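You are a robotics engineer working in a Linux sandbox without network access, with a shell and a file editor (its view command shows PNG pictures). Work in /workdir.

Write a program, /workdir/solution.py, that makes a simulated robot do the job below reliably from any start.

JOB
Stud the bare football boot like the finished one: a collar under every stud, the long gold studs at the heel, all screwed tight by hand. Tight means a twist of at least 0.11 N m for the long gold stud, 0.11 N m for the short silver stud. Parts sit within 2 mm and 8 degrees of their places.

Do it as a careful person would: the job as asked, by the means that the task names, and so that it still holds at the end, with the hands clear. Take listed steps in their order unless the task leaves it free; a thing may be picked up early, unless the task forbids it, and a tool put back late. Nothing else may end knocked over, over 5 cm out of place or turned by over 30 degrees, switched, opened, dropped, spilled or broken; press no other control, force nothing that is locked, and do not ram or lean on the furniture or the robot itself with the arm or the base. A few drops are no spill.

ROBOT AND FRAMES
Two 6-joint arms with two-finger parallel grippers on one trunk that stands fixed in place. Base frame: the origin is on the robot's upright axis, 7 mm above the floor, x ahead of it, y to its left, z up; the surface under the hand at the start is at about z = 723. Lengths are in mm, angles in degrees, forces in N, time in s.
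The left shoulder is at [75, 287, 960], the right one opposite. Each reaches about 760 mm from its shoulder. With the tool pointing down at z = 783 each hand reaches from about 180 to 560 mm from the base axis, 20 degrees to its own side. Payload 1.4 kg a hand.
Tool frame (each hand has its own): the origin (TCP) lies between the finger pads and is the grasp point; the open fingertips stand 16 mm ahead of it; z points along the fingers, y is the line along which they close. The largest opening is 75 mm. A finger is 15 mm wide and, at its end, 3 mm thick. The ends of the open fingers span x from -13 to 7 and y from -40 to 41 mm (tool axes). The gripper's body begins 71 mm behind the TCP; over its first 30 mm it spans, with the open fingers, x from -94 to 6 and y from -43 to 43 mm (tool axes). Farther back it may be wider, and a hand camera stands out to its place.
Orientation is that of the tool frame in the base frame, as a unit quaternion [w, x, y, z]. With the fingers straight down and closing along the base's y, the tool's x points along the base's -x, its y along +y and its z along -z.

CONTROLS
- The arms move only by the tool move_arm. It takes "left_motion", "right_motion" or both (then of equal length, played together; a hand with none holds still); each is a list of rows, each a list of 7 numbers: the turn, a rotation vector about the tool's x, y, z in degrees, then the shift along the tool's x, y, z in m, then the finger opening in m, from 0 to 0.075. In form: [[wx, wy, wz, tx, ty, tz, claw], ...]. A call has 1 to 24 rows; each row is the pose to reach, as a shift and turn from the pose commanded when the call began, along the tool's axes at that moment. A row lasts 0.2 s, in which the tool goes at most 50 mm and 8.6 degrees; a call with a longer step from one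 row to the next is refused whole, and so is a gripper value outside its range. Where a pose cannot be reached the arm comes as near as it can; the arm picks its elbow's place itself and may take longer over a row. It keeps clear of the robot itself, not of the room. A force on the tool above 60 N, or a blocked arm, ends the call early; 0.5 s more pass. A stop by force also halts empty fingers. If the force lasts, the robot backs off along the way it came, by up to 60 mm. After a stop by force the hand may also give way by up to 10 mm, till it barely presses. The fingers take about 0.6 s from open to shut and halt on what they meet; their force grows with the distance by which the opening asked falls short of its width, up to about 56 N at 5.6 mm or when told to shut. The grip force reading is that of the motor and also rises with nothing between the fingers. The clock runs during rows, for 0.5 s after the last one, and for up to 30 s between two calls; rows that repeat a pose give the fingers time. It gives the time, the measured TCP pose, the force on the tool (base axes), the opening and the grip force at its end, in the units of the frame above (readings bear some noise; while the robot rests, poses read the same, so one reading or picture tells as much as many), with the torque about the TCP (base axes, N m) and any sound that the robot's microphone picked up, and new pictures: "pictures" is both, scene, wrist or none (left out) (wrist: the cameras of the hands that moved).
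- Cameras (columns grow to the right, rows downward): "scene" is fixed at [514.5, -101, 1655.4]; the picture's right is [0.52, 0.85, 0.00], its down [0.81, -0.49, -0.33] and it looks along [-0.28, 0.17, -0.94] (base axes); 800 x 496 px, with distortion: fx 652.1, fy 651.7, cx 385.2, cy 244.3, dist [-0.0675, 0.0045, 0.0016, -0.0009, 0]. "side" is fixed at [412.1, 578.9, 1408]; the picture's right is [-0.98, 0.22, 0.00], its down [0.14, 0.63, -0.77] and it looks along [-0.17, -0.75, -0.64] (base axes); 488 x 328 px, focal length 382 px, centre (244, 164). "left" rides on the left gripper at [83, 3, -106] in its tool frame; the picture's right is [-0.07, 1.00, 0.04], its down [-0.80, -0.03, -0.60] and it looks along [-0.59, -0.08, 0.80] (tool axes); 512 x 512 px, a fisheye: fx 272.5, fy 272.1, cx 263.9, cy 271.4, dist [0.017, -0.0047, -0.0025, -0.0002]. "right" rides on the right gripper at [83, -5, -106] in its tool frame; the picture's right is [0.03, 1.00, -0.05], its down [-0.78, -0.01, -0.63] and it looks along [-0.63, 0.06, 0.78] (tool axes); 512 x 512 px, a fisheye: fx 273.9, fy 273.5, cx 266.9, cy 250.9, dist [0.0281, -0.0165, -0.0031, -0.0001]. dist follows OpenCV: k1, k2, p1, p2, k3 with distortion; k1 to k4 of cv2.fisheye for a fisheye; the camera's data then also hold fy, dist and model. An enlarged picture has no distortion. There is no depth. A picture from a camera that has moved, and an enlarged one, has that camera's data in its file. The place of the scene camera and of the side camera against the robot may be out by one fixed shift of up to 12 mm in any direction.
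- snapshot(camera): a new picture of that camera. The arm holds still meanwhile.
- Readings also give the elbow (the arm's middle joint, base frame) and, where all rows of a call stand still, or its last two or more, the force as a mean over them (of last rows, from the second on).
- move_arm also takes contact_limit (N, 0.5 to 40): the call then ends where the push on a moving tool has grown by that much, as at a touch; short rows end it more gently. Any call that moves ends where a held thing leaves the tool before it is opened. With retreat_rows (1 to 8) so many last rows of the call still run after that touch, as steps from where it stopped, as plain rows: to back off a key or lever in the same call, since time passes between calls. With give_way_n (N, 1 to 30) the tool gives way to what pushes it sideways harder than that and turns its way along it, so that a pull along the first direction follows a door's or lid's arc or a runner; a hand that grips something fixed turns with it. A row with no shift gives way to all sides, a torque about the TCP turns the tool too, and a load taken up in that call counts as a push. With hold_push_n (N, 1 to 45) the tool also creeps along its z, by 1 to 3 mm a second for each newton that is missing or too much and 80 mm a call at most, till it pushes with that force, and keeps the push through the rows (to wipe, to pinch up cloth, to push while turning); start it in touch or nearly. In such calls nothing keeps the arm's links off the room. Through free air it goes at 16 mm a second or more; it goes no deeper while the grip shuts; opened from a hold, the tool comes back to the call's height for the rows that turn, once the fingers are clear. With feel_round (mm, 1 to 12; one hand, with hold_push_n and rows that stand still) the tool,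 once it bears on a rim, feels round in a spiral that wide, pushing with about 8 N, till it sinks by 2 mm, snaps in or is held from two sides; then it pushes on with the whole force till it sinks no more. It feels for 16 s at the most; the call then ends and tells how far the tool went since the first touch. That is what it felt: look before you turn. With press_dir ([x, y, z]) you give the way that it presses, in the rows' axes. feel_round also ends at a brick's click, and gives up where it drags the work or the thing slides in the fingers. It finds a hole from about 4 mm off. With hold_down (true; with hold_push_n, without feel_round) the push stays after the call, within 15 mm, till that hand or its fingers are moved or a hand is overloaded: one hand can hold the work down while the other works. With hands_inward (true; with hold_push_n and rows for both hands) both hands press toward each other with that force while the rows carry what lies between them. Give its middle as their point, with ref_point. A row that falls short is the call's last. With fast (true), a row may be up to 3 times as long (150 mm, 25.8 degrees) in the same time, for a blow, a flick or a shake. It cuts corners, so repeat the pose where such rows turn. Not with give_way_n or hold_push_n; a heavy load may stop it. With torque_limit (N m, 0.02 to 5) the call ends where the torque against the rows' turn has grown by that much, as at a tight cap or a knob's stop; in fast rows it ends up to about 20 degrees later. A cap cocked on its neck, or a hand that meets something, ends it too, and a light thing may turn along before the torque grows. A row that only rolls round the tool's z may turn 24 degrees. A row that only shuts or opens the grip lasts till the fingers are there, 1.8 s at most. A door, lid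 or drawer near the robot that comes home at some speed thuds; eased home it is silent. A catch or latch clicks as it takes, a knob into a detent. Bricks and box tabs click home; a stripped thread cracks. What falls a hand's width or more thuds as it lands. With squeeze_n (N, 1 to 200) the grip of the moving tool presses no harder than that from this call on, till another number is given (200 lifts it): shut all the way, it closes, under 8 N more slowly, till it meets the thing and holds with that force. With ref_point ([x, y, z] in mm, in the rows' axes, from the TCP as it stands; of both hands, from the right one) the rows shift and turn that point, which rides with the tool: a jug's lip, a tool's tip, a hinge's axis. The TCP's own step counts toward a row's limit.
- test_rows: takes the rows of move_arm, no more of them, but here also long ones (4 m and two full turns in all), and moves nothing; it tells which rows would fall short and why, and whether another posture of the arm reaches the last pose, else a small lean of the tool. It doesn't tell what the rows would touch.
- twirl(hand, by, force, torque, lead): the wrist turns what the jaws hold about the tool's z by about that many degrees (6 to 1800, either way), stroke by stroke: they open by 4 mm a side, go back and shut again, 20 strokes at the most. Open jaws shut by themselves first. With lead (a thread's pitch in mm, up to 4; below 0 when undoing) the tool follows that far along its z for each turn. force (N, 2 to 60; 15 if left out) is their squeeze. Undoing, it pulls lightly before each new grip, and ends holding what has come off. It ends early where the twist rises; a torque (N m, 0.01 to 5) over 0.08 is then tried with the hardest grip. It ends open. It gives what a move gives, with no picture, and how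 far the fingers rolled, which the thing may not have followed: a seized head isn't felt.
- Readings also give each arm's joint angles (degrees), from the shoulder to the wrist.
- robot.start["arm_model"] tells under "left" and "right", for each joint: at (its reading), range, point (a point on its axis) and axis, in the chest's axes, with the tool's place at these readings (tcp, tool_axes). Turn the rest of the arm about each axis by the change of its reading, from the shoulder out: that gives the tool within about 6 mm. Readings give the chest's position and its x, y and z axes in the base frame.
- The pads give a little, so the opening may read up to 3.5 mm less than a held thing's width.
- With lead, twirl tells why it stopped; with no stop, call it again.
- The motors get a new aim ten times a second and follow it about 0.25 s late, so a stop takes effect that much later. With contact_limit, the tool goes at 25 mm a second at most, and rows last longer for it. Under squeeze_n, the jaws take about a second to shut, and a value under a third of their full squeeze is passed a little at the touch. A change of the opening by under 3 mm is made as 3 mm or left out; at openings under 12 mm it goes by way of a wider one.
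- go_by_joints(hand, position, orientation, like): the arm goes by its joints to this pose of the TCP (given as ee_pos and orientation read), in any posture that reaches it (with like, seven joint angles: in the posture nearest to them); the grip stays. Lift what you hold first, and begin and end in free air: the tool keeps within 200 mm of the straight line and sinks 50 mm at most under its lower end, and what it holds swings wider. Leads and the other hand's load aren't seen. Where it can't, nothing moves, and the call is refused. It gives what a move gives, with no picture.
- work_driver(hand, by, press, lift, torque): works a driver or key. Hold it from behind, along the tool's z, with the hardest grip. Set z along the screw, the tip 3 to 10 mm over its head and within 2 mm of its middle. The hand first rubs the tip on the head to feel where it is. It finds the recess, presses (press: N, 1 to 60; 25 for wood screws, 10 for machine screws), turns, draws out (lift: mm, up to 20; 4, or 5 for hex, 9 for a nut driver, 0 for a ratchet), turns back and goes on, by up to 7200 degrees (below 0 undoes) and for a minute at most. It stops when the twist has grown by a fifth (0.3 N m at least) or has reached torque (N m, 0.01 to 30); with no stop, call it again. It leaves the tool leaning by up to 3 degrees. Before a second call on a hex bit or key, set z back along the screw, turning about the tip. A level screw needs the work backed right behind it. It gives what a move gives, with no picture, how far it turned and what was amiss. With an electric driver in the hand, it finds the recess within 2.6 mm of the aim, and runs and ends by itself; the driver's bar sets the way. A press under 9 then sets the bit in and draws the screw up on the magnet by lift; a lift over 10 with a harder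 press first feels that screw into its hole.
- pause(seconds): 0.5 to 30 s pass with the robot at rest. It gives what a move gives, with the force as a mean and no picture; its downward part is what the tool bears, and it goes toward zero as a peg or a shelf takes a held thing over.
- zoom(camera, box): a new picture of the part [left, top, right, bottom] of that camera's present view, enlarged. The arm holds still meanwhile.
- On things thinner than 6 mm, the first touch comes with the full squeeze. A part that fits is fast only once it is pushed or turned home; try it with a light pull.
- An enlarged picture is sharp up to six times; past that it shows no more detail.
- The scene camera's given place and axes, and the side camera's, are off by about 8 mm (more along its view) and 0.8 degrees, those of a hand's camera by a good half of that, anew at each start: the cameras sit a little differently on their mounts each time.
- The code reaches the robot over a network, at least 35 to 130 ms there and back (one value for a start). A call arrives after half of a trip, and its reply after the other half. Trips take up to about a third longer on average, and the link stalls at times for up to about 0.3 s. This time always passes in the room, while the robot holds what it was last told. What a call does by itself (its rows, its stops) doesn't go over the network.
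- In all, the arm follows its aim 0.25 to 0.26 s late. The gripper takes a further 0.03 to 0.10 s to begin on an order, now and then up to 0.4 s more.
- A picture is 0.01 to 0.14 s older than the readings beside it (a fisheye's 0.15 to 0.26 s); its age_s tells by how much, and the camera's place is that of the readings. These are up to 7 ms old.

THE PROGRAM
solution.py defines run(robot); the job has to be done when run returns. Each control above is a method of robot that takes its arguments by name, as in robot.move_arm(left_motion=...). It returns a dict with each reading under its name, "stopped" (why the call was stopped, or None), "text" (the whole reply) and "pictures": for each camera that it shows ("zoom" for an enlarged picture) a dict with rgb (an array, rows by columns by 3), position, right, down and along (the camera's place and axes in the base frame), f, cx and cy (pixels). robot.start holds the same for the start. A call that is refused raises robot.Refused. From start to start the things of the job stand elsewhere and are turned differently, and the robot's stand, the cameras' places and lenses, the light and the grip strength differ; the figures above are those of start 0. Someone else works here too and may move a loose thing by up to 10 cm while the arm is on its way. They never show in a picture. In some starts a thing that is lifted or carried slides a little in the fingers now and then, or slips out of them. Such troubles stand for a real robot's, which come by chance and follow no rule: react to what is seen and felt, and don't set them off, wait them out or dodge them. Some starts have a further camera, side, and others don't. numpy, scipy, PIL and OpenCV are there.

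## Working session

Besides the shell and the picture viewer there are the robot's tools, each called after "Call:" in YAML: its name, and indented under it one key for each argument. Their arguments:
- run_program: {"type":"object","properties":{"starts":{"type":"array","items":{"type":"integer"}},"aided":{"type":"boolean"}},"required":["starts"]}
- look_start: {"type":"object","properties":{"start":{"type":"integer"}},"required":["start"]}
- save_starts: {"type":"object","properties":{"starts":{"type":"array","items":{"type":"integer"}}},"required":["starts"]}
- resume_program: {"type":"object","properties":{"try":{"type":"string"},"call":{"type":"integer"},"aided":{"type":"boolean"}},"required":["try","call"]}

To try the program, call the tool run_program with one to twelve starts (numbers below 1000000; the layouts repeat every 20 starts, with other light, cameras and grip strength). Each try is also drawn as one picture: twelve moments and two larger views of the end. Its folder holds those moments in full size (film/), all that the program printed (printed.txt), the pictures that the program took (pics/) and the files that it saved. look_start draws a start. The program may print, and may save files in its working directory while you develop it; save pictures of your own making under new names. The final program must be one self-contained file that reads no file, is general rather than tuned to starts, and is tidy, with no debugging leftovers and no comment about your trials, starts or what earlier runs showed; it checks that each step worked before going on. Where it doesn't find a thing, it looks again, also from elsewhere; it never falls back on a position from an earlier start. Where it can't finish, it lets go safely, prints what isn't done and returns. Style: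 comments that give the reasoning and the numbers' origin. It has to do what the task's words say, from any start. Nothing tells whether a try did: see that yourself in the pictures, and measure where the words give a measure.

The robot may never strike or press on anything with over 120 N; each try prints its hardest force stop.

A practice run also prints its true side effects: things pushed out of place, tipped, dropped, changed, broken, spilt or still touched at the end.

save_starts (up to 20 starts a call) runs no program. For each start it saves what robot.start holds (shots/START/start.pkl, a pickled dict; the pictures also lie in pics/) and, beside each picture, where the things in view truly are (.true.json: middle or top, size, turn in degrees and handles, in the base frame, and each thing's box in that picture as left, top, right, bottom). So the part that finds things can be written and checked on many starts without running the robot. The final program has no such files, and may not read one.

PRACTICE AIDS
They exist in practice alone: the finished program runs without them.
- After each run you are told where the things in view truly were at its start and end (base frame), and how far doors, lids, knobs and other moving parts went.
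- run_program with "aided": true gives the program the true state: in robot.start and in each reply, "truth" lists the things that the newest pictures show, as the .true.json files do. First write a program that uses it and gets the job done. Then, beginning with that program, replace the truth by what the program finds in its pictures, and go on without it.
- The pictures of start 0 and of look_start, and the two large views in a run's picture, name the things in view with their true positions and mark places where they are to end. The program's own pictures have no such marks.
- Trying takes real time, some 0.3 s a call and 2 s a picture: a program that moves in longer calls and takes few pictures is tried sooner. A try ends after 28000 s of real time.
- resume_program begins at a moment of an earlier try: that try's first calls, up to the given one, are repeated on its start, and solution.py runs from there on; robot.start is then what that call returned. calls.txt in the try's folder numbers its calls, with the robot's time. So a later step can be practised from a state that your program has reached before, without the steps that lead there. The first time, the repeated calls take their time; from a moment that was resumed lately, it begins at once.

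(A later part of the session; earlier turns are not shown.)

```bash
cd /workdir && cat dev/src/50_arm* dev/src/60_space*
```

```text
# ---------------------------------------------------------------------------------------------
# Moving a soft arm exactly
# ---------------------------------------------------------------------------------------------


class Setback(Exception):
    """A step did not work out; the job looks again and tries anew."""


class Slip(Setback):
    """The fingers have lost what they held."""


class Arm:
    """Drives one arm joint by joint, through the poses that move_arm takes.

    A joint sticks till its aim is some way ahead, so every aim leads by that joint's friction.
    When it breaks free it jumps by about half a degree, which is millimetres at the fingers;
    smaller steps are made by kicks that last one row. Both figures are tuned as the arm works.
    """

    PLAY = np.array([0.15, 0.03, 0.02, 0.015, 0.04, 0.02])  # how far a motor can be from its link, either way
    GEAR_LOSS = np.array([0, 0.09, 0.11, 0.45, 0.45, 0.45])  # degrees more of friction for a N m of load
    STIFFNESS = np.radians([80, 80, 80, 10, 10, 10])  # N m a degree
    KICK_GAIN = np.array([0.45, 0.55, 0.55, 0.4, 0.35, 0.5])  # degrees moved for a degree more of kick
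    MARGIN = 4  # degrees kept from the ends of a joint's range, for the lead and the kicks

    def __init__(self, robot, hand, calibration):
        self.robot, self.hand, self.calibration = robot, hand, calibration
        self.chain = calibration.chains[hand]
        # One row for each way that a joint can go.
        self.friction = np.array([[0.42, 0.58, 0.52, 0.65, 0.8, 0.8], [0.42, 0.42, 0.2, 0.55, 0.8, 0.8]])
        self.kick = np.array([[0.8, 0.95, 0.7, 0.6, 1.1, 0.95], [0.8, 0.65, 0.45, 0.55, 1.1, 0.95]])
        self.sides = np.ones(6)  # the way that each joint went last
        self.idle_twists = [0.1] * 5  # torques read while a stud turns freely; at first, the wrist's friction
        self.balked = []  # postures in which the robot would not go on
        self.angles = self.anchor = self.chain.zero
        self.read(robot.start)
        self.aim, self.opening = self.measured, min(self.width, 75)

    def read(self, reply):
        """Joint angles come rounded to 0.1 degrees; the tool's pose sharpens them."""
        w, *vector = reply[self.hand + "_orientation"]
        self.measured = pose(Rotation.from_quat([*vector, w]).as_matrix(), reply[self.hand + "_ee_pos"])
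        motors = np.array(reply[self.hand + "_joint angles"])[JOINTS]
        tool, slopes = self.chain.slopes(motors)
        weighted = slopes.T / np.square([0.12, 0.12, 0.12, 0.07, 0.07, 0.07])
        motors += np.linalg.solve(weighted @ slopes + np.eye(6) / 0.03 ** 2,
                                  weighted @ step_between(tool, self.measured))
        angles = np.clip(self.angles, motors - self.PLAY, motors + self.PLAY)
        anchor = np.clip(self.anchor, angles - 0.7, angles + 0.7)  # going to and fro on the spot is no travel
        self.calibration.moved(self.hand, anchor - self.anchor)
        self.angles, self.anchor, self.width, self.reply = angles, anchor, reply[self.hand + "_grip_width"], reply

    @property
    def grip(self):
        return self.calibration.grip(self.hand, self.angles)

    @property
    def gap(self):
        """The opening in the board's millimetres."""
        return self.width / self.calibration.scale

    @property
    def outward(self):
        """The level direction away from the shoulder."""
        return unit(np.cross(self.slopes()[3:, 1], Z))

    def fingers(self, detail=0):
        return [Thing(shapes[detail], self.grip @ shift(side * self.gap / 2 * Y)) for side, shapes in FINGERS.items()]

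    def solve(self, grips, spare=0):
        """Joint angles for grip frames, with so many degrees to spare; NaN where there are none."""
        angles = self.calibration.solve(self.hand, grips)
        # Near a straight elbow or a folded wrist, small steps of the tool take large ones of the joints.
        low = self.chain.low + self.MARGIN + [0, 0, 24, 0, 12, 0] + spare
        high = self.chain.high - self.MARGIN - [0, 0, 20, 0, 12, 0] - spare
        return np.where(((angles > low) & (angles < high)).all(-1, keepdims=True), angles, np.nan)

    def slopes(self, point=(0, 0, 0), angles=None):
        """The step, in the board's axes, of a point of the grip frame for a degree of each joint."""
        angles = self.angles if angles is None else angles
        slopes = self.chain.slopes(angles + self.calibration.bend(self.hand, angles), PAD_CORNER + point)[1]
        back = axes_of(self.calibration.on_board(pose()))
        return np.concatenate([back @ slopes[..., :3, :] / self.calibration.scale, back @ slopes[..., 3:, :]], -2)

    def resting(self, angles):
        """An aim that moves nothing: midway between the two that would."""
        return angles + (self.friction[1] - self.friction[0]) / 2

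    def leading(self, angles, kicking=False):
        """An aim that draws each joint on to its angle, the way that it is going, or that just kicks it free."""
        table, stickiness = (self.kick, 1.4) if kicking else (self.friction, 1)
        drag = stickiness * self.GEAR_LOSS * np.abs(self.chain.load(angles))
        return angles + self.sides * (self.PLAY + np.where(self.sides > 0, table[1], table[0]) + drag)

    def pressing(self, force, angles):
        """How far the aims must lie beyond the joints for the grip to bear down with a force."""
        return -force * np.degrees(self.slopes(angles=angles)[..., 2, :]) / 1000 / self.STIFFNESS

    def take_pose(self, tool):
        """Goes to a pose of the base frame. Rows count from the last aim, and this makes it known."""
        x, y, z, w = Rotation.from_matrix(axes_of(tool)).as_quat().tolist()
        reply = self.robot.go_by_joints(hand=self.hand, position=place_of(tool).tolist(), orientation=[w, x, y, z])
        self.read(reply)
        self.aim = self.measured if reply["stopped"] else tool

    def play(self, steps, **options):
        """One call of move_arm, with steps that count from the last aim."""
        rows = np.c_[turn_of(axes_of(steps)), place_of(steps) / 1000, np.full(len(steps), self.opening / 1000)]
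        reply = self.robot.move_arm(**{self.hand + "_motion": rows.tolist()}, **options)
        self.read(reply)
        if reply["stopped"] or "out of reach" in reply["text"]:
            #P P('BALK', self.angles, [l for l in reply['text'].split('\n') if not l.startswith(('time','left_','right_','chest'))])
            self.aim = self.measured
            if not reply["stopped"]:
                self.balked.append(self.angles)
                self.take_pose(self.measured)
            elif self.opening == 0 and self.gap < 4:
                raise Slip(f"the {self.hand} hand has lost its hold")
            raise Setback(f"the {self.hand} arm did not get to its aim: {reply['stopped'] or 'out of reach'}")
        self.aim = self.aim @ steps[-1]

    def send(self, aims):
        """Plays joint aims, one a row. A step beyond a row's 50 mm or 8.6 degrees is divided."""
        tools = [self.aim]
        for tool in self.chain.forward(np.clip(aims, self.chain.low + 0.5, self.chain.high - 0.5)):
            step = step_between(tools[-1], tool)
            parts = int(max(norm(step[:3]) / 48, norm(step[3:]) / 8.3)) + 1
            tools.extend(nudge(tools[-1], np.outer(np.arange(1, parts + 1) / parts, step)))
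        for first in range(1, len(tools), 24):
            self.play(inverse(self.aim) @ np.array(tools[first:first + 24]))

    def relax(self):
        self.send([self.resting(self.angles)])

    def set_fingers(self, gap, squeeze=200):
        self.opening = float(np.clip(gap * self.calibration.scale, 0, 75))
        for _ in range(3):
            self.play(pose()[None], squeeze_n=squeeze)
            if abs(self.width - self.opening) < 1.5 or self.reply[self.hand + "_grip_force"] > min(0.7 * squeeze, 30):
                break

    def follow(self, path, pace=1.0, press=None):
        """Goes through a list of joint angles, easing in and out; at pace 1, with 150 mm a second.
        A move in touch with something names the force, if only 0, with which to press down."""
        corners = np.vstack([self.angles, path])
        fine = np.vstack([corners[:1], *(np.linspace(a, b, 9)[1:] for a, b in zip(corners, corners[1:]))])
        tools = self.chain.forward(fine)
        steps = step_between(tools[:-1], tools[1:])
        rows = np.max([norm(steps[:, :3]) / 30, norm(steps[:, 3:]) / 6, np.abs(np.diff(fine, axis=0)).max(1) / 8], 0)
        clock = np.r_[0, np.cumsum(rows / pace + 1e-9)]
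        calls = np.linspace(0, clock[-1], int(clock[-1] / 17) + 2)  # with the easing, 17 rows fill a call
        for begin, end in zip(calls, calls[1:]):
            speeds = np.convolve(np.ones(int(end - begin) + 1), np.ones(3))
            times = begin + (end - begin) * np.r_[0, np.cumsum(speeds)] / speeds.sum()
            angles = np.column_stack([np.interp(times, clock, joint) for joint in fine.T])
            aims = []
            for row in range(1, len(angles)):
                trend = angles[min(row + 1, len(angles) - 1)] - angles[max(row - 2, 0)]
                self.sides = np.where(np.abs(trend) > 0.04, np.sign(trend), self.sides)
                aims.append(np.where(np.abs(trend) > 0.04, self.leading(angles[row]), self.resting(angles[row])))
            aims = np.array(aims + [aims[-1], self.resting(angles[-1])])
            self.send(aims + self.pressing(press or 0, np.vstack([angles[1:], angles[-1], angles[-1]])))
            if press is None:
                short = np.clip((angles[-1] - self.angles) * self.sides, -0.5, 0.5) * (np.abs(trend) > 0.3)
                self.friction[np.int32(self.sides > 0), range(6)] += 0.2 * short
                self.friction = np.clip(self.friction, -0.2, 1.6)

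    def jog(self, step):
        """Moves the joints by a small step; those with none stay stuck where they are."""
        if np.abs(step).max() > 1.8:
            self.follow([self.angles + step], 0.3)
            return
        step = step / max(1, np.abs(step).max() / 0.9)
        if step[1] * step[2] > 0:  # kicked the same way at once, shoulder and elbow would need more than a row
            self.jog(step * [0, 0, 1, 0, 0, 0])
            step[2] = 0
        size, before, self.sides = np.abs(step), self.angles, np.where(step, np.sign(step), self.sides)
        rest = self.resting(before + step / 2)
        kick = self.leading(before, kicking=True) + step / self.KICK_GAIN
        self.send([np.where(size > 0, kick, rest), rest])
        short = np.clip(size - (self.angles - before) * self.sides, -0.3, 0.3)
        stuck = short > 0.75 * size
        self.kick[np.int32(self.sides > 0), range(6)] += (0.4 * short / self.KICK_GAIN + 0.06 * stuck) * (size > 0)
        self.kick = np.clip(self.kick, -0.2, 2.2)

    def best_step(self, error, slopes):
        """The joint step that best removes an error. Each joint that moves adds its own scatter
        (about 0.07 degrees and a quarter of its step), so as few move as will do."""
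        best = (np.inf, None)
        noise = (slopes ** 2).sum(0)
        for moving in itertools.product((1, 0), repeat=6):
            used = slopes * moving
            step = np.linalg.solve(used.T @ used + np.diag(0.003 * noise + 1e-6), used.T @ error)
            scatter = np.square([0.12, 0.08, 0.07, 0.07, 0.08, 0.08]) + np.minimum(step ** 2 / 16, 0.04)
            cost = np.square(used @ step - error).sum() + (noise * scatter) @ moving
            if any(moving) and cost < best[0]:
                best = (cost, step)
        return best[1]

    def miss(self, goal, tolerance, axes, rider):
        """How many tolerances a frame that rides on the grip is from its goal, and the joints' effect on that."""
        weight = np.kron(np.eye(2), axes.T) / np.array(tolerance)[:, None]
        return weight @ step_between(self.grip @ rider, goal), weight @ self.slopes(place_of(rider))

    def settle(self, goal, tolerance, axes=np.eye(3), rider=np.eye(4), tries=14):
        """Jogs till the rider is within the tolerances (along and about the axes) of its goal.
        Gives how many tolerances it is off."""
        urgency, kick = np.ones(6), self.kick.copy()
        for _ in range(tries):
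            error, slopes = self.miss(goal, tolerance, axes, rider)
            if np.abs(error).max() <= 1:
                break
            self.jog(self.best_step(urgency * error, urgency[:, None] * slopes))
            urgency[3:] *= np.where(np.abs(error[3:]) > 1, 1.5, 1)  # a turn that stays wrong takes the coarser joints
        self.kick = np.minimum(self.kick, kick + 0.15)  # a joint may only have stuck because the hand was in touch
        #P P('    settle', _, self.miss(goal, tolerance, axes, rider)[0] * tolerance)
        return np.abs(self.miss(goal, tolerance, axes, rider)[0]).max()

    def path(self, grips):
        """The joint angles for grip frames that were planned before; they may use up half the margin."""
        angles = self.solve(grips, spare=-self.MARGIN / 2)
        if np.isnan(angles).any():
            raise Setback(f"the {self.hand} arm cannot reach that far")
        return angles

    def sink(self, distance, ahead=0):
        """Lowers the grip with the shoulder alone, and swings it ahead with the wrist: joints that
        stay stuck cannot spoil the aim. Where it is held up, the arm presses with 0.3 N for each mm."""
        slopes = self.slopes()[:3, [1, 3]]
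        step = np.linalg.lstsq(slopes, distance * unit(slopes[:, 0]) + ahead * self.outward, rcond=None)[0]
        self.follow([self.angles + step @ np.eye(6)[[1, 3]]], 0.1, press=0)

    def glide(self, goal, pace=0.3, press=None):
        """Takes the grip frame straight to a goal."""
        step = step_between(self.grip, goal)
        parts = int(max(norm(step[:3]) / 10, norm(step[3:]) / 5)) + 1
        self.follow(self.path(nudge(self.grip, np.outer(np.arange(1, parts + 1) / parts, step))), pace, press)


# ---------------------------------------------------------------------------------------------
# Keeping clear of things
# ---------------------------------------------------------------------------------------------


def box(xs, ys, zs, rounding=0.0):
    """An upright obstacle as one row: middle, half sizes, the radius of its upright edges."""
    bounds = np.array([xs, ys, zs], float)
    return np.r_[bounds.mean(1), np.ptp(bounds, axis=1) / 2 - [rounding, rounding, 0], rounding]


def post(point, radius, low, high):
    return np.r_[point[:2], (low + high) / 2, 0, 0, (high - low) / 2, radius]


def distances(points, boxes):
    """From each point to each box; below zero inside."""
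    beyond = np.abs(points[..., None, :] - boxes[:, :3]) - boxes[:, 3:6]
    across = (np.hypot(np.maximum(beyond[..., 0], 0), np.maximum(beyond[..., 1], 0))
              + np.minimum(np.maximum(beyond[..., 0], beyond[..., 1]), 0) - boxes[:, 6])
    return (np.hypot(np.maximum(across, 0), np.maximum(beyond[..., 2], 0))
            + np.minimum(np.maximum(across, beyond[..., 2]), 0))


BOARD = box((-140.5, 140.5), (-309.5, 309.5), (-40, 0), 8)
RACK = box((-95.5, -69.5), (-302, -37), (-40, 12))
TABLE = box((-260, 900), (-900, 900), (-300, TABLE_Z))
BOOT = np.array([box((35, 111), (-165, -17), (66, 146), 34), box((24, 122), (-247, -120), (90, 146), 46),
                 box((37, 109), (-274, -190), (106, 146), 35), *(post(at, 11.5, 140, at[2]) for at in SOCKETS)])
STAND = np.array([box((19, 127), (-216, -28), (-40, 9), 16), post([73, -75], 26, 0, 90)])
TO_FINISHED = np.r_[0, 305.0, np.zeros(5)]
BARE_BOOT = np.vstack([BOOT, STAND, *(post(socket, 4.7, 140, socket[2] + BUSH.top) for socket in SOCKETS)])
FIXTURES = np.vstack([
    TABLE, BOARD, RACK, BOOT + TO_FINISHED, STAND + TO_FINISHED,
    *(post(socket, 9.2, 140, socket[2] + COLLAR.top + GOLD.top) for socket in FINISHED_SOCKETS),
    *(post(peg, 7, 0, 11) for peg in PEGS),
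    box((-2000, 2000), (-1200, -590), (-900, 2000)),  # the wall beside the table
    box((190, 900), (-900, 900), (300, 2000))])  # the cabinet over it
# In the base frame: the zones round the shoulder plate, its pole and the arms' feet that the robot keeps out of.
TRUNK = np.array([box((-300, 177), (-460, 460), (0, 872)), box((-300, 60), (-90, 90), (0, 2000)),
                  post([60, 300], 100, 0, 960), post([60, -300], 100, 0, 960)])


def hand_balls(gap):
    """Balls that cover the hand, in the grip frame: rows of x, y, z and radius."""
    balls = []
    # A finger's sections: how far back, its two edges and its thickness there.
    for z, near, far, thick in ((0, 0, -13.5, 3), (-6, 0.8, -19, 4), (-14, 1.8, -26, 5), (-24, 3, -35, 6),
                                (-37, 5, -47, 8), (-52, 9, -62, 14), (-61, 9, -78, 16), (-68, 9, -97, 18)):
        for x in np.linspace(near, far, int((near - far) / (5 - z / 4)) + 2):
            balls += [(x, side * (gap / 2 + y), z, 0) for side in (1, -1) for y in (0, thick)]
    balls += [(x, y, -100, 18) for x in (-87, -62, -37, -12) for y in (-36, -12, 12, 36)]  # the body
    balls += [(-50, 0, z, 34) for z in (-135, -165, -195)]  # its motor
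    balls += [(x, 0, -133, 8) for x in range(0, 80, 12)] + [(87, 0, -133, 17)]  # the camera on its stalk
    balls = np.array(balls, float)
    balls[:, 3] += 0.025 * norm(balls[:, :3])  # the hand may lean by a degree and a half
    return balls


class Space:
    """The room that one arm has among the fixtures, the loose things and the other arm."""

    TRAVEL_ROOM = 16  # a moving arm strays up to 10 mm from its path
    SLOW_ROOM = 8  # and half of that as it eases in and out
    LEAST_ROOM = 1.5  # guided by its camera, the hand is good to a millimetre

    def __init__(self, arm, gap, held, things, other, posture):
        self.arm, self.calibration = arm, arm.calibration
        boxes = [FIXTURES, np.c_[carry(self.calibration.boot(), BARE_BOOT[:, :3]), BARE_BOOT[:, 3:]]]
        for thing in things:
            for solid in thing.shape.solids:
                corners = carry(thing.frame, solid.ends.reshape(-1, 3))
                low, high = corners.min(0), corners.max(0)
                boxes.append(post((low + high) / 2, norm((corners - (low + high) / 2)[:, :2]).max(), low[2], high[2]))
        self.boxes = np.vstack(boxes).astype(np.float32)
        self.hand = hand_balls(gap * self.calibration.scale) / self.calibration.scale
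        if held:
            self.hand = np.vstack([self.hand, *([*carry(held.frame, z * Z), 3] for z in (held.shape.bottom + 3, 3))])
        outer, grip = hand_balls(other.width)[::4] / self.calibration.scale, self.calibration.grip(other.hand, posture)
        self.other = np.vstack([self.arm_balls(other, posture), np.c_[carry(grip, outer[:, :3]), outer[:, 3] + 25]])

    def arm_balls(self, arm, angles):
        """Balls along the upper arm, the forearm and the wrist."""
        _, points, _ = arm.chain.links(angles + self.calibration.bend(arm.hand, angles))
        joints = carry(self.calibration.on_board(pose()), points / self.calibration.scale)
        shares = [(1, 0), (1, 0.3), (1, 0.6), (2, 0), (2, 0.25), (2, 0.5), (2, 0.75), (3, 0), (4, 0), (5, 0)]
        middles = np.stack([joints[..., k, :] * (1 - part) + joints[..., min(k + 1, 5), :] * part
                            for k, part in shares], -2)
        return np.concatenate([middles, np.full(middles.shape[:-1] + (1,), 52.0)], -1)

    @staticmethod
    def room_among(points, radii, boxes):
        room = np.full(len(points), 60.0)
        low, high = points.min(1) - radii.max(), points.max(1) + radii.max()
        for row in boxes:
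            half = row[3:6] + [row[6], row[6], 0]
            near = np.maximum(low - row[:3] - half, row[:3] - half - high).max(1) < room
            if near.any():
                room[near] = np.minimum(room[near], (distances(points[near], row[None])[..., 0] - radii).min(1))
        return room

    def hand_room(self, grips):
        """The gap between the hand and the nearest thing, for each of the grip frames."""
        # The fingertips are meant to come down to the floor, so they count as 3 mm higher.
        points = carry(grips, self.hand[:, :3]) + np.outer(np.interp(self.hand[:, 2], [-14, 0], [0, 3]), Z)
        return self.room_among(np.float32(points), np.float32(self.hand[:, 3]), self.boxes)

    def room(self, angles):
        """The gap between the whole arm and the nearest thing, for each row of joint angles."""
        room, real = np.full(len(angles), -np.inf), np.isfinite(angles[:, 0])
        if real.any():
            grips, limbs = self.calibration.grip(self.arm.hand, angles[real]), self.arm_balls(self.arm, angles[real])
            coarse = self.hand[(self.hand[:, 3] > 8) | (self.hand[:, 2] == 0)]
            points = np.concatenate([limbs[..., :3], carry(grips, coarse[:, :3])], 1)
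            radii = np.r_[limbs[0, :, 3], coarse[:, 3]]
            counted = np.r_[limbs[0, :, 3], coarse[:, 3] * (coarse[:, 0] < 0)]  # the robot takes the camera for a point
            on_base = carry(self.calibration.on_base(pose()), points * self.calibration.scale)
            to_other = norm(points[:, :, None] - self.other[:, :3]) - radii[:, None] - self.other[:, 3]
            to_own = norm(points[:, 8:, None] - points[:, None, :3]) - radii[8:, None] - 72  # hand to upper arm
            room[real] = np.min([self.hand_room(grips), self.room_among(limbs[..., :3], limbs[0, :, 3], self.boxes),
                                 self.room_among(on_base[:, 5:], counted[5:], TRUNK),
                                 to_other.min((1, 2)) - 15, to_own.min((1, 2))], 0)
        return room

    def passable(self, start, goal, needed):
        count = int(np.abs(goal - start) @ [9, 9, 7, 4, 4, 2] / 14) + 2  # mm a degree, so a test each 14 mm at most
        return self.room(np.linspace(start, goal, count)).min() >= needed

    def route(self, goal, random):
        """Joint angles to go through to the goal: straight if that is clear, else by way of two
        random trees that grow from both ends till they meet."""
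        start = self.arm.angles
        needed = min(self.TRAVEL_ROOM, self.room(np.array([start, goal])).min() - 1)
        if self.passable(start, goal, needed):
            return [goal]
        trees = [[[start]], [[goal]]]
        for attempt in range(1500):
            grown, facing = trees[attempt % 2], trees[1 - attempt % 2]
            guess = start + (goal - start) * random.random() + random.normal([0, -12, -5, 0, 0, 0], 10 + attempt / 20)
            guess = np.clip(guess, self.arm.chain.low + [6, 6, 30, 6, 20, 6], self.arm.chain.high - [6, 6, 25, 6, 20, 6])
            branch = min(grown, key=lambda path: norm(path[-1] - guess))
            guess = branch[-1] + (guess - branch[-1]) * min(1, 35 / norm(guess - branch[-1]))
            if not self.passable(branch[-1], guess, needed):
                continue
            grown.append(branch + [guess])
            partner = min(facing, key=lambda path: norm(path[-1] - guess))
            if self.passable(guess, partner[-1], needed):
                path = (grown[-1] + partner[::-1])[::-1 if attempt % 2 else 1]
                for k in range(len(path) - 2, 0, -1):
                    if self.passable(path[k - 1], path[k + 1], needed):
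                        del path[k]
                return path[1:]
        raise Setback(f"no clear way was found for the {self.arm.hand} arm")

    def way_out(self, grips):
        """For each grip frame, the best short straight shift that gets the hand into the open, and
        the room that it has there."""
        best, shifts = np.full(len(grips), -np.inf), np.tile(20 * Z, (len(grips), 1))
        tight = np.minimum(self.hand_room(grips), 3) - 0.5
        for back, out in ((0, 0), (1, 0), (0, 1), (0, 2.5)):
            open_ = np.nonzero(best < self.TRAVEL_ROOM)[0]
            way = 36 * unit(Z - back * grips[open_, :3, 2] - out * X)
            room = self.room(self.arm.solve(shift(way) @ grips[open_]))
            for share in (0.15, 0.5):
                room[self.hand_room(shift(share * way) @ grips[open_]) < tight[open_] + 4 * share] = -np.inf
            better = room > best[open_]
            best[open_[better]], shifts[open_[better]] = room[better], way[better]
            if (best >= self.TRAVEL_ROOM).all():
                break
        return shifts, best

    def access(self, grips, spare=2):
        """The room at each grip frame that the arm can get to from the open; 0 for the others."""
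        angles, free = np.full((len(grips), 6), np.nan), self.hand_room(grips) > self.LEAST_ROOM
        if free.any():
            angles[free] = self.arm.solve(grips[free], spare)
        room = self.room(angles)
        free = room > self.LEAST_ROOM
        for posture in self.arm.balked:
            free &= np.abs(angles - posture).max(1) > 6
        if free.any():
            free[free] = self.way_out(grips[free])[1] > self.SLOW_ROOM
        return np.where(free, room, 0)
```

```bash
cd /workdir && cat dev/src/65_parts* dev/src/70_bench*
```

```text
# ---------------------------------------------------------------------------------------------
# Recognising loose parts
# ---------------------------------------------------------------------------------------------

# What a part can lie on, from the top down.
FLOORS = np.vstack([BOOT[:3], BOOT[:3] + TO_FINISHED, RACK, STAND[0], STAND[0] + TO_FINISHED, BOARD, TABLE])
SEEN = 10  # mm of evidence; a whole part in plain view gives 20 to 70


def floor_hits(eye, ray, height):
    """The places where a line of sight passes at that height over a floor."""
    hits = eye + np.outer(FLOORS[:, 2] + FLOORS[:, 5] + height - eye[2], ray / min(ray[2], -1e-3))
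    room = distances(hits - (height - 1) * Z, FLOORS)
    real = (room.diagonal() < 2) & (room.min(1) > 0) & ((hits - eye) @ ray > 0)
    return np.unique(hits[real], axis=0) if real.any() else hits[-1:]


def set_on(shape, point=(0, 0, 0)):
    """A part as it stands on a socket at that point, before any turn."""
    return Thing(shape, shift(point + (0 if shape is COLLAR else BUSH.top + THREAD_LENGTH) * Z))


def on_a_socket(part):
    return norm(set_on(part.shape, SOCKETS).waist - part.waist).min() < 12


def resting(shape, rotation, eye, ray, point):
    """The part so turned, with its waist on a line of sight and as near to the point as it can rest:
    rather on a peg, in the rack or on a socket than on a floor."""
    part = Thing(shape, pose(rotation))
    hits = floor_hits(eye, ray, part.waist[2] - part.corners[:, 2].min())
    seats = np.vstack([(PEGS if shape is COLLAR else RACK_HOLES) + part.waist, set_on(shape, SOCKETS).waist])
    seated = eye + np.outer((seats - eye) @ ray, ray)
    seated = seated[(norm(seats - seated) < 6) & (part.axis[2] > 0.9)]
    waist = np.vstack([seated, hits])[np.r_[norm(seated - point) - 15, norm(hits - point)].argmin()]
    return Thing(shape, pose(rotation, waist - part.waist))


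def has_its_colour(picture, part, if_hidden=False):
    """Whether the picture has the part's colour where the part should show. Red against blue is about 1
    for silver, 2 for the wooden rack and over 2.5 for the others; on the way from red to yellow, a
    collar's hue is at 0.2 to 0.5 and gold's at 0.5 to 0.8."""
    angles, heights = grid(np.arange(0, 360, 30), np.linspace(1, part.shape.top - 1, 7))
    inside = carry(part.frame, about(Z, angles) @ X * (6.5 if part.shape is COLLAR else 4) + np.outer(heights, Z))
    shown = picture.shows(inside, part)
    if shown.mean() < 0.3:
        return if_hidden
    red, green, blue = np.median(picture.colours(picture.pixels(inside[shown])), axis=0) + 4
    hue = (green - blue) / max(red - blue, 1)
    if part.shape is COLLAR:
        return red > 2 * blue and red > 1.35 * green and hue < 0.58
    return red > 2.5 * blue and hue > 0.47 if part.shape is GOLD else red < 1.7 * blue


def recognise(picture, shape, point, radius):
    """The part that best explains the picture, resting in any way within radius mm of a point, and
    the evidence for it."""
    eye = place_of(picture.frame)
    ray = unit(point - eye)
    spins = [0] if shape is COLLAR else [0, 12, 24, 36, 48]
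    best = (Thing(shape, shift(point)), 0.0)
    # By the edge of the board or of the boot's stand, either end of a stud may lie up on that step.
    by_step = shape is not COLLAR and np.abs(distances(np.r_[point[:2], -20], np.array([BOARD, STAND[0]]))).min() < 19
    lying = itertools.product((90, 110, 67) if by_step else [90], np.arange(0, 360, 7.5).reshape(6, -1))
    for lean, yaws in ((0, spins), (180, spins), *lying):
        guesses = [resting(shape, about(Z, yaw) @ about(Y, lean), eye, ray, point) for yaw in yaws]
        _, guess, moved = picture.best_match(guesses, radius)
        guess = resting(shape, axes_of(guess.frame), eye, picture.rays(picture.pixels(guess.waist) + moved)[0], point)
        if has_its_colour(picture, guess):
            part = picture.fit(guess, [1, 1, 0.1, 0.5, 0.5, 5])
            best = max(best, (part, picture.evidence(part) * (0.85 if lean % 90 else 1)), key=lambda pair: pair[1])
    return best


# ---------------------------------------------------------------------------------------------
# The bench: both arms, the cameras and what is known of the things
# ---------------------------------------------------------------------------------------------

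FOLDED = np.array([0.0, -28, 110, 68, 90, 0])  # the hand drawn in, 15 cm above the boots
STUDS = [GOLD, SILVER, SILVER] * 2  # for each socket: the first of either row is at the heel
FINISHED_COLLARS = [Thing(COLLAR, shift(at)) for at in FINISHED_SOCKETS]
FINISHED_STUDS = [Thing(shape, shift(at + COLLAR.top * Z)) for shape, at in zip(STUDS, FINISHED_SOCKETS)]
BOOT_SCREENS = [Thing(Shape("boot", [block((45, 101), (-250, -35), (112, 143))]), shift(y * Y)) for y in (0, 305)]
SCREENS = [*BOOT_SCREENS, Thing(Shape("rack", [block((-95, -70), (-301, -38), (0, 11))]), pose()), *FINISHED_STUDS]
STOCK = [Thing(COLLAR, shift(at)) for at in PEGS]
BOTH_FINGERS = Shape("finger", [block((-60, 5), (-38, 38), (-70, 3))])
FINGER_ROOTS = Shape("finger", [block((-60, 3), (-60, 60), (-40, -17))])


def attitude(yaw, tilt):
    """The hand's axes: heading that way on the board, with the fingers swung forward from straight
    down by the tilt. Its camera then looks level at a tilt of 52 degrees, and straight down at -38."""
    return about(Z, yaw) @ about(Y, 180 - np.asarray(tilt))


def level_axes(grip):
    """Ahead, to the left and up, for a hand whose fingers close level."""
    side = unit(grip[:3, 1] * [1, 1, 0])
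    return np.c_[np.cross(side, Z), side, Z]


class Bench:
    def __init__(self, robot):
        self.robot, self.random = robot, np.random.default_rng(0)
        self.calibration = Calibration(robot.start)
        self.arms = {hand: Arm(robot, hand, self.calibration) for hand in HANDS}
        self.lenses = {name: Picture(robot.start["pictures"][name]) for name in (*HANDS, "scene")}
        self.fixed_marks = FINISHED_COLLARS + [Thing(RACK_HOLE, shift(at)) for at in RACK_HOLES]
        self.bushes = [Thing(BUSH, shift(at)) for at in SOCKETS]
        self.loose = list(STOCK)  # as last seen
        self.fitted = {}  # by socket and shape
        self.tight = set()  # the sockets that are done
        self.phantoms = []  # parts that a closer look did not bear out
        self.misses = []  # grip frames at which taking a part did not work out
        self.held = None  # the part in the working hand, in its grip frame
        self.working, self.surveyed = None, []

    @property
    def things(self):
        return self.loose + list(self.fitted.values())

    @property
    def on_boot(self):
        return self.bushes + list(self.fitted.values())

    @property
    def sockets(self):
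        return np.array([place_of(bush.frame) for bush in self.bushes])

    @property
    def carried(self):
        """The held part, in the board's frame."""
        return Thing(self.held.shape, self.working.grip @ self.held.frame)

    # Looking

    def angles_of(self, name):
        return self.arms[name].angles if name in HANDS else None

    def lens(self, name):
        """The camera's whole view as it stands now, to tell where things will show."""
        self.lenses[name].frame = self.calibration.camera(name, self.angles_of(name))
        return self.lenses[name]

    def picture(self, name, point=None, radius=0):
        """A new picture: the whole view, or one enlarged to so many millimetres round a point."""
        lens = self.lens(name)
        if point is None:
            picture = Picture(self.robot.snapshot(camera=name)["pictures"][name])
        else:
            half = lens.size * np.clip(radius * lens.grain(point) / lens.size[1], 1 / 12, 0.4)
            middle = np.clip(lens.pixels(point), half, lens.size - half)
            window = np.rint(np.r_[middle - half, middle + half]).astype(int).tolist()
            picture = Picture(self.robot.zoom(camera=name, box=window)["pictures"]["zoom"])
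        picture.frame = lens.frame
        picture.screens = (SCREENS + self.things + ([self.carried] if self.held else [])
                           + [finger for arm in self.arms.values() for finger in arm.fingers()])
        return picture

    def in_view(self, arm, posture, points):
        """Which points the hand's camera would show from above, well inside its picture and past the fingers."""
        lens = self.lenses[arm.hand]
        lens.frame = self.calibration.camera(arm.hand, posture)
        lens.screens = [*BOOT_SCREENS, Thing(BOTH_FINGERS, self.calibration.grip(arm.hand, posture))]
        ways = unit(points - place_of(lens.frame))
        return lens.shows(points) & (ways @ lens.frame[:3, 2] > 0.68) & (ways[:, 2] < -0.35)

    def marks(self):
        """The things whose places are known: those of the board itself, and collars on pegs and bushes."""
        return (self.fixed_marks + [part for part in self.loose if part in STOCK]
                + [thing for thing in self.on_boot if thing.shape in (BUSH, COLLAR)])

    def orange_marks(self):
        return np.array([mark.middle for mark in self.marks() if mark.shape is COLLAR])

    def take_bearings(self, name, picture):
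        """Corrects the calibration by the known marks in a picture; gives those that were seen."""
        calibration, angles, seen = self.calibration, self.angles_of(name), {}
        reach = 22 if name == "scene" else 9  # half way to the next mark, from above and from aslant
        for mark in self.marks():
            if picture.holds(mark.middle[None])[0]:
                doubt = calibration.doubt(name, angles, mark.middle, mark in self.on_boot)
                pixel = picture.sight(mark, min(reach, 1.5 + 3 * doubt))
                if pixel is not None:
                    seen[mark] = pixel
        if seen:
            points, pixels = np.array([mark.middle for mark in seen]), np.array(list(seen.values()))
            play = np.array([0.15 if mark in self.things else 0.07 for mark in seen])
            calibration.learn_marks(name, angles, picture, points, pixels, np.hypot(0.2, play * picture.grain(points)),
                                    [mark in self.on_boot for mark in seen])
        for collar in filter(seen.__contains__, self.fitted.values()):
            close = picture.grain(collar.middle) > 5 and norm(collar.middle - place_of(picture.frame)) < 170
            if close and (distance := picture.distance(collar, seen[collar])):
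                calibration.learn_distance(name, angles, picture, collar.middle, distance)
        slide = calibration.boot() @ shift(SOCKETS[0]) @ inverse(self.bushes[0].frame)
        for thing in self.on_boot:
            thing.frame = slide @ thing.frame
        return list(seen)

    def missing(self, picture, seen):
        """How many marks too few of the board, or of the boot, were seen. Nine in ten collars and
        bushes are made out where they show from above, so each that was makes up for two that were not."""
        tally = Counter()
        for mark in self.marks():
            from_above = unit(place_of(picture.frame) - mark.middle)[2] > 0.1 and mark.shape is not RACK_HOLE
            plain = from_above and picture.shows(mark.corners, mark).mean() > 0.8
            tally[mark in self.on_boot] += -2 if mark in seen else plain
        return max(tally.values())

    def look(self, point):
        """Takes the working hand's bearings and gives its close view of a point."""
        hand, picture = self.working.hand, self.picture(self.working.hand)
        #P g = self.working.grip
        for slide, allowed in ((0.1, 1), (2, 3)):  # things creep as the hand works, and slide farther at a knock
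            self.calibration.loosen("board", slide)
            self.calibration.loosen("boot", 2 * slide)
            seen = self.take_bearings(hand, picture)
            #P P('    look', len(seen), 'missing', self.missing(picture, seen), step_between(g, self.working.grip)[:3], 'boot', self.calibration.get('boot'))
            if self.missing(picture, seen) <= allowed:
                picture = self.picture(hand, point)
                self.take_bearings(hand, picture)
                return picture
        raise Setback("the board or the boot is not where it was")

    def find_board(self, name):
        picture = self.picture(name)
        return (self.calibration.find_board(name, self.angles_of(name), picture, self.orange_marks())
                and len(self.take_bearings(name, picture)) >= 6)

    # Getting about

    def other(self, arm):
        return self.arms["left" if arm.hand == "right" else "right"]

    def space(self, arm, gap=None, ignoring=()):
        things = [thing for thing in self.things if thing not in ignoring]
        held = self.held if arm is self.working and self.held not in ignoring else None
        other = self.other(arm)
        posture = FOLDED if other is self.working else other.angles  # it will have made way
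        return Space(arm, gap or arm.gap, held, things, other, posture)

    def withdraw(self, arm):
        """Gets the hand slowly out of a tight place, past whatever stands between its fingers."""
        if self.space(arm).hand_room(arm.grip[None])[0] < Space.SLOW_ROOM:
            between = [thing for thing in self.things if norm(thing.waist - place_of(arm.grip)) < 12]
            goal = shift(self.space(arm, ignoring=between).way_out(arm.grip[None])[0][0]) @ arm.grip
            if np.isfinite(arm.solve(goal, spare=-1)).all():
                arm.glide(goal, 0.25)

    def travel(self, arm, angles, gap=None):
        """Goes to a posture, opening or closing the fingers to a gap on the way."""
        self.withdraw(arm)
        if gap:
            arm.opening = gap * self.calibration.scale
        arm.follow(self.space(arm, max(gap or 0, arm.gap)).route(angles, self.random))

    def approach(self, grip, ignoring, gap=None):
        """Takes the working hand to the open place from which it can get to a grip frame."""
        way = self.space(self.working, gap, ignoring).way_out(grip[None])[0][0]
        self.travel(self.working, self.working.path(shift(way) @ grip), gap)

    def get_in_sight(self, point):
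        """Takes the working hand to where a point shows just beyond its fingertips, from near and
        from above. Gives whether there is such a place."""
        arm, places = self.working, point + self.random.uniform([-160, -140, 50], [40, 140, 220], (1500, 3))
        postures = arm.solve(pose(attitude(*self.random.uniform([-90, -30], [90, 40], (1500, 2)).T), places), spare=4)
        postures = postures[self.space(arm).room(postures) > 25]
        eyes = self.calibration.camera(arm.hand, postures)
        seen, steepness = carry(inverse(eyes), point), unit(place_of(eyes) - point)[:, 2]
        merit = unit(seen) @ unit(np.array([0, -0.35, 1])) - norm(seen) / 1000 + steepness / 4
        for posture in postures[np.argsort(-merit)]:
            if self.in_view(arm, posture, point + 12 * np.array([X, -X, Y, -Y])).all():
                self.travel(arm, posture)
                return True
        return False

    def park(self, arm):
        """Folds the arm and swings it outward, as far as the wall leaves room."""
        places = FOLDED + np.outer([-50, -35, -20, -10, 0], np.eye(6)[0])
        place = places[np.minimum(self.space(arm).room(places), 25).argmax()]
        if np.abs(place - arm.angles).max() > 3:
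            self.travel(arm, place)

    def take_up(self, arm):
        """Makes this the arm that works; the other one keeps out of its way."""
        if self.working is not arm:
            self.park(self.other(arm))
            self.working = arm
        if arm not in self.surveyed:
            self.survey(arm)

    def shoulder(self, arm):
        return place_of(self.calibration.on_board(shift(arm.chain.points[0])))

    def heading(self, arm, points):
        """The direction from the arm's shoulder to the points, as a yaw."""
        return yaw_of(points - self.shoulder(arm))

    def begin(self):
        """Draws both hands out of the scene camera's view and finds the board."""
        for arm in self.arms.values():
            if arm.measured[2, 3] < 980:  # beside the boots: straight up first
                arm.follow([arm.chain.solve(shift([-15, 0, 80]) @ arm.measured)], 0.6)
            arm.take_pose(arm.chain.forward(FOLDED))
        for arm in self.arms.values():
            arm.send([FOLDED] * 3)
        if not self.find_board("scene"):
            self.look_round()

    def look_round(self):
        """Finds the board with a hand, from high over the boots."""
        for swing, arm in itertools.product((20, 35, 0), self.arms.values()):
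            arm.follow([FOLDED, FOLDED + [swing, 22, -18, 12, 0, 0]])
            found = self.find_board(arm.hand)
            arm.follow([FOLDED])
            if found:
                return
        raise Setback("the board with the boots was not found")

    def next_view(self, arm, grips, early):
        """The posture that the calibration is least sure of, among those in which it can take its bearings,
        and whether that has to be by the pattern of the collars: outlines are only found within some mm."""
        postures = arm.solve(self.random.permutation(grips), spare=4)
        postures = postures[self.space(arm, 64).room(postures) > (40 if early else 25)]
        points = np.array([mark.middle for mark in self.marks()])
        shown = np.array([self.in_view(arm, posture, points) for posture in postures])
        collars = shown @ np.int32([mark.shape is COLLAR for mark in self.marks()])
        by_pattern = np.argsort(-np.minimum(collars, 12 if early else 9), kind="stable")[:12]
        postures = postures[np.r_[by_pattern, np.nonzero(shown.sum(1) >= 10)[0][:30]]]
        ahead = carry(self.calibration.grip(arm.hand, postures), 60 * Z)
        doubts = np.array([self.calibration.doubt(arm.hand, *view) for view in zip(postures, ahead)])
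        best = (doubts * ((doubts < 3.5) | (np.arange(len(doubts)) < len(by_pattern)))).argmax()
        #P P('  view', postures[best].round(), doubts[best], np.median(doubts), self.in_view(arm, postures[best], points).sum())
        return postures[best], doubts[best] >= 3.5

    def survey(self, arm):
        """Calibrates an arm: looks at the board from eight postures, and four times at the fingertips."""
        places = self.random.uniform([-220, -300, 190], [100, 280, 320], (2500, 3))
        yaws = self.heading(arm, places) + self.random.uniform(-95, 95, len(places))
        grips = pose(attitude(yaws, self.random.uniform(-30, 45, len(places))), places)
        views = fingers = 0
        self.calibration.begin_survey()
        for attempt in range(20):
            posture, by_pattern = self.next_view(arm, grips, views < 2)
            self.travel(arm, posture, (64, 22)[attempt % 2])
            grips = grips[norm(step_between(arm.grip, grips)) > 50]  # no view is taken twice
            if by_pattern:
                views += self.find_board(arm.hand)
            else:
                views += len(self.take_bearings(arm.hand, self.picture(arm.hand))) >= 6
            if fingers < 4:
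                fingers += self.see_fingertips(arm)
            #P P('   views', views, fingers)
            if views >= 8 and fingers >= 4:
                self.surveyed.append(arm)
                self.calibration.end_survey(arm.hand)
                #P P('SURVEY', arm.hand, attempt, 'scale', self.calibration.scale * 100, 'board', self.calibration.get('board'), 'eye', self.calibration.get(arm.hand), 'fr', arm.friction.mean(0))
                return
        raise Setback(f"the {arm.hand} hand's camera did not make out the board and its fingertips")

    def see_fingertips(self, arm):
        """Measures where the hand's camera sits against its fingertips."""
        picture = self.picture(arm.hand, carry(arm.grip, -6 * Z), arm.gap / 2 + 18)
        picture.screens = [Thing(FINGER_ROOTS, arm.grip)]
        tips = arm.fingers(detail=1)
        corners = np.array([place_of(tip.frame) for tip in tips])
        seen = [picture.sight(tip, 12) for tip in tips]
        if any(pixel is None for pixel in seen):
            return False
        moves = np.array([pixel - picture.pixels(tip.middle) for pixel, tip in zip(seen, tips)])
        points = np.outer(list(FINGERS), Y) * arm.width / 2
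        self.calibration.learn_fingers(arm.hand, picture, points, picture.pixels(corners) + moves)
        return True
```

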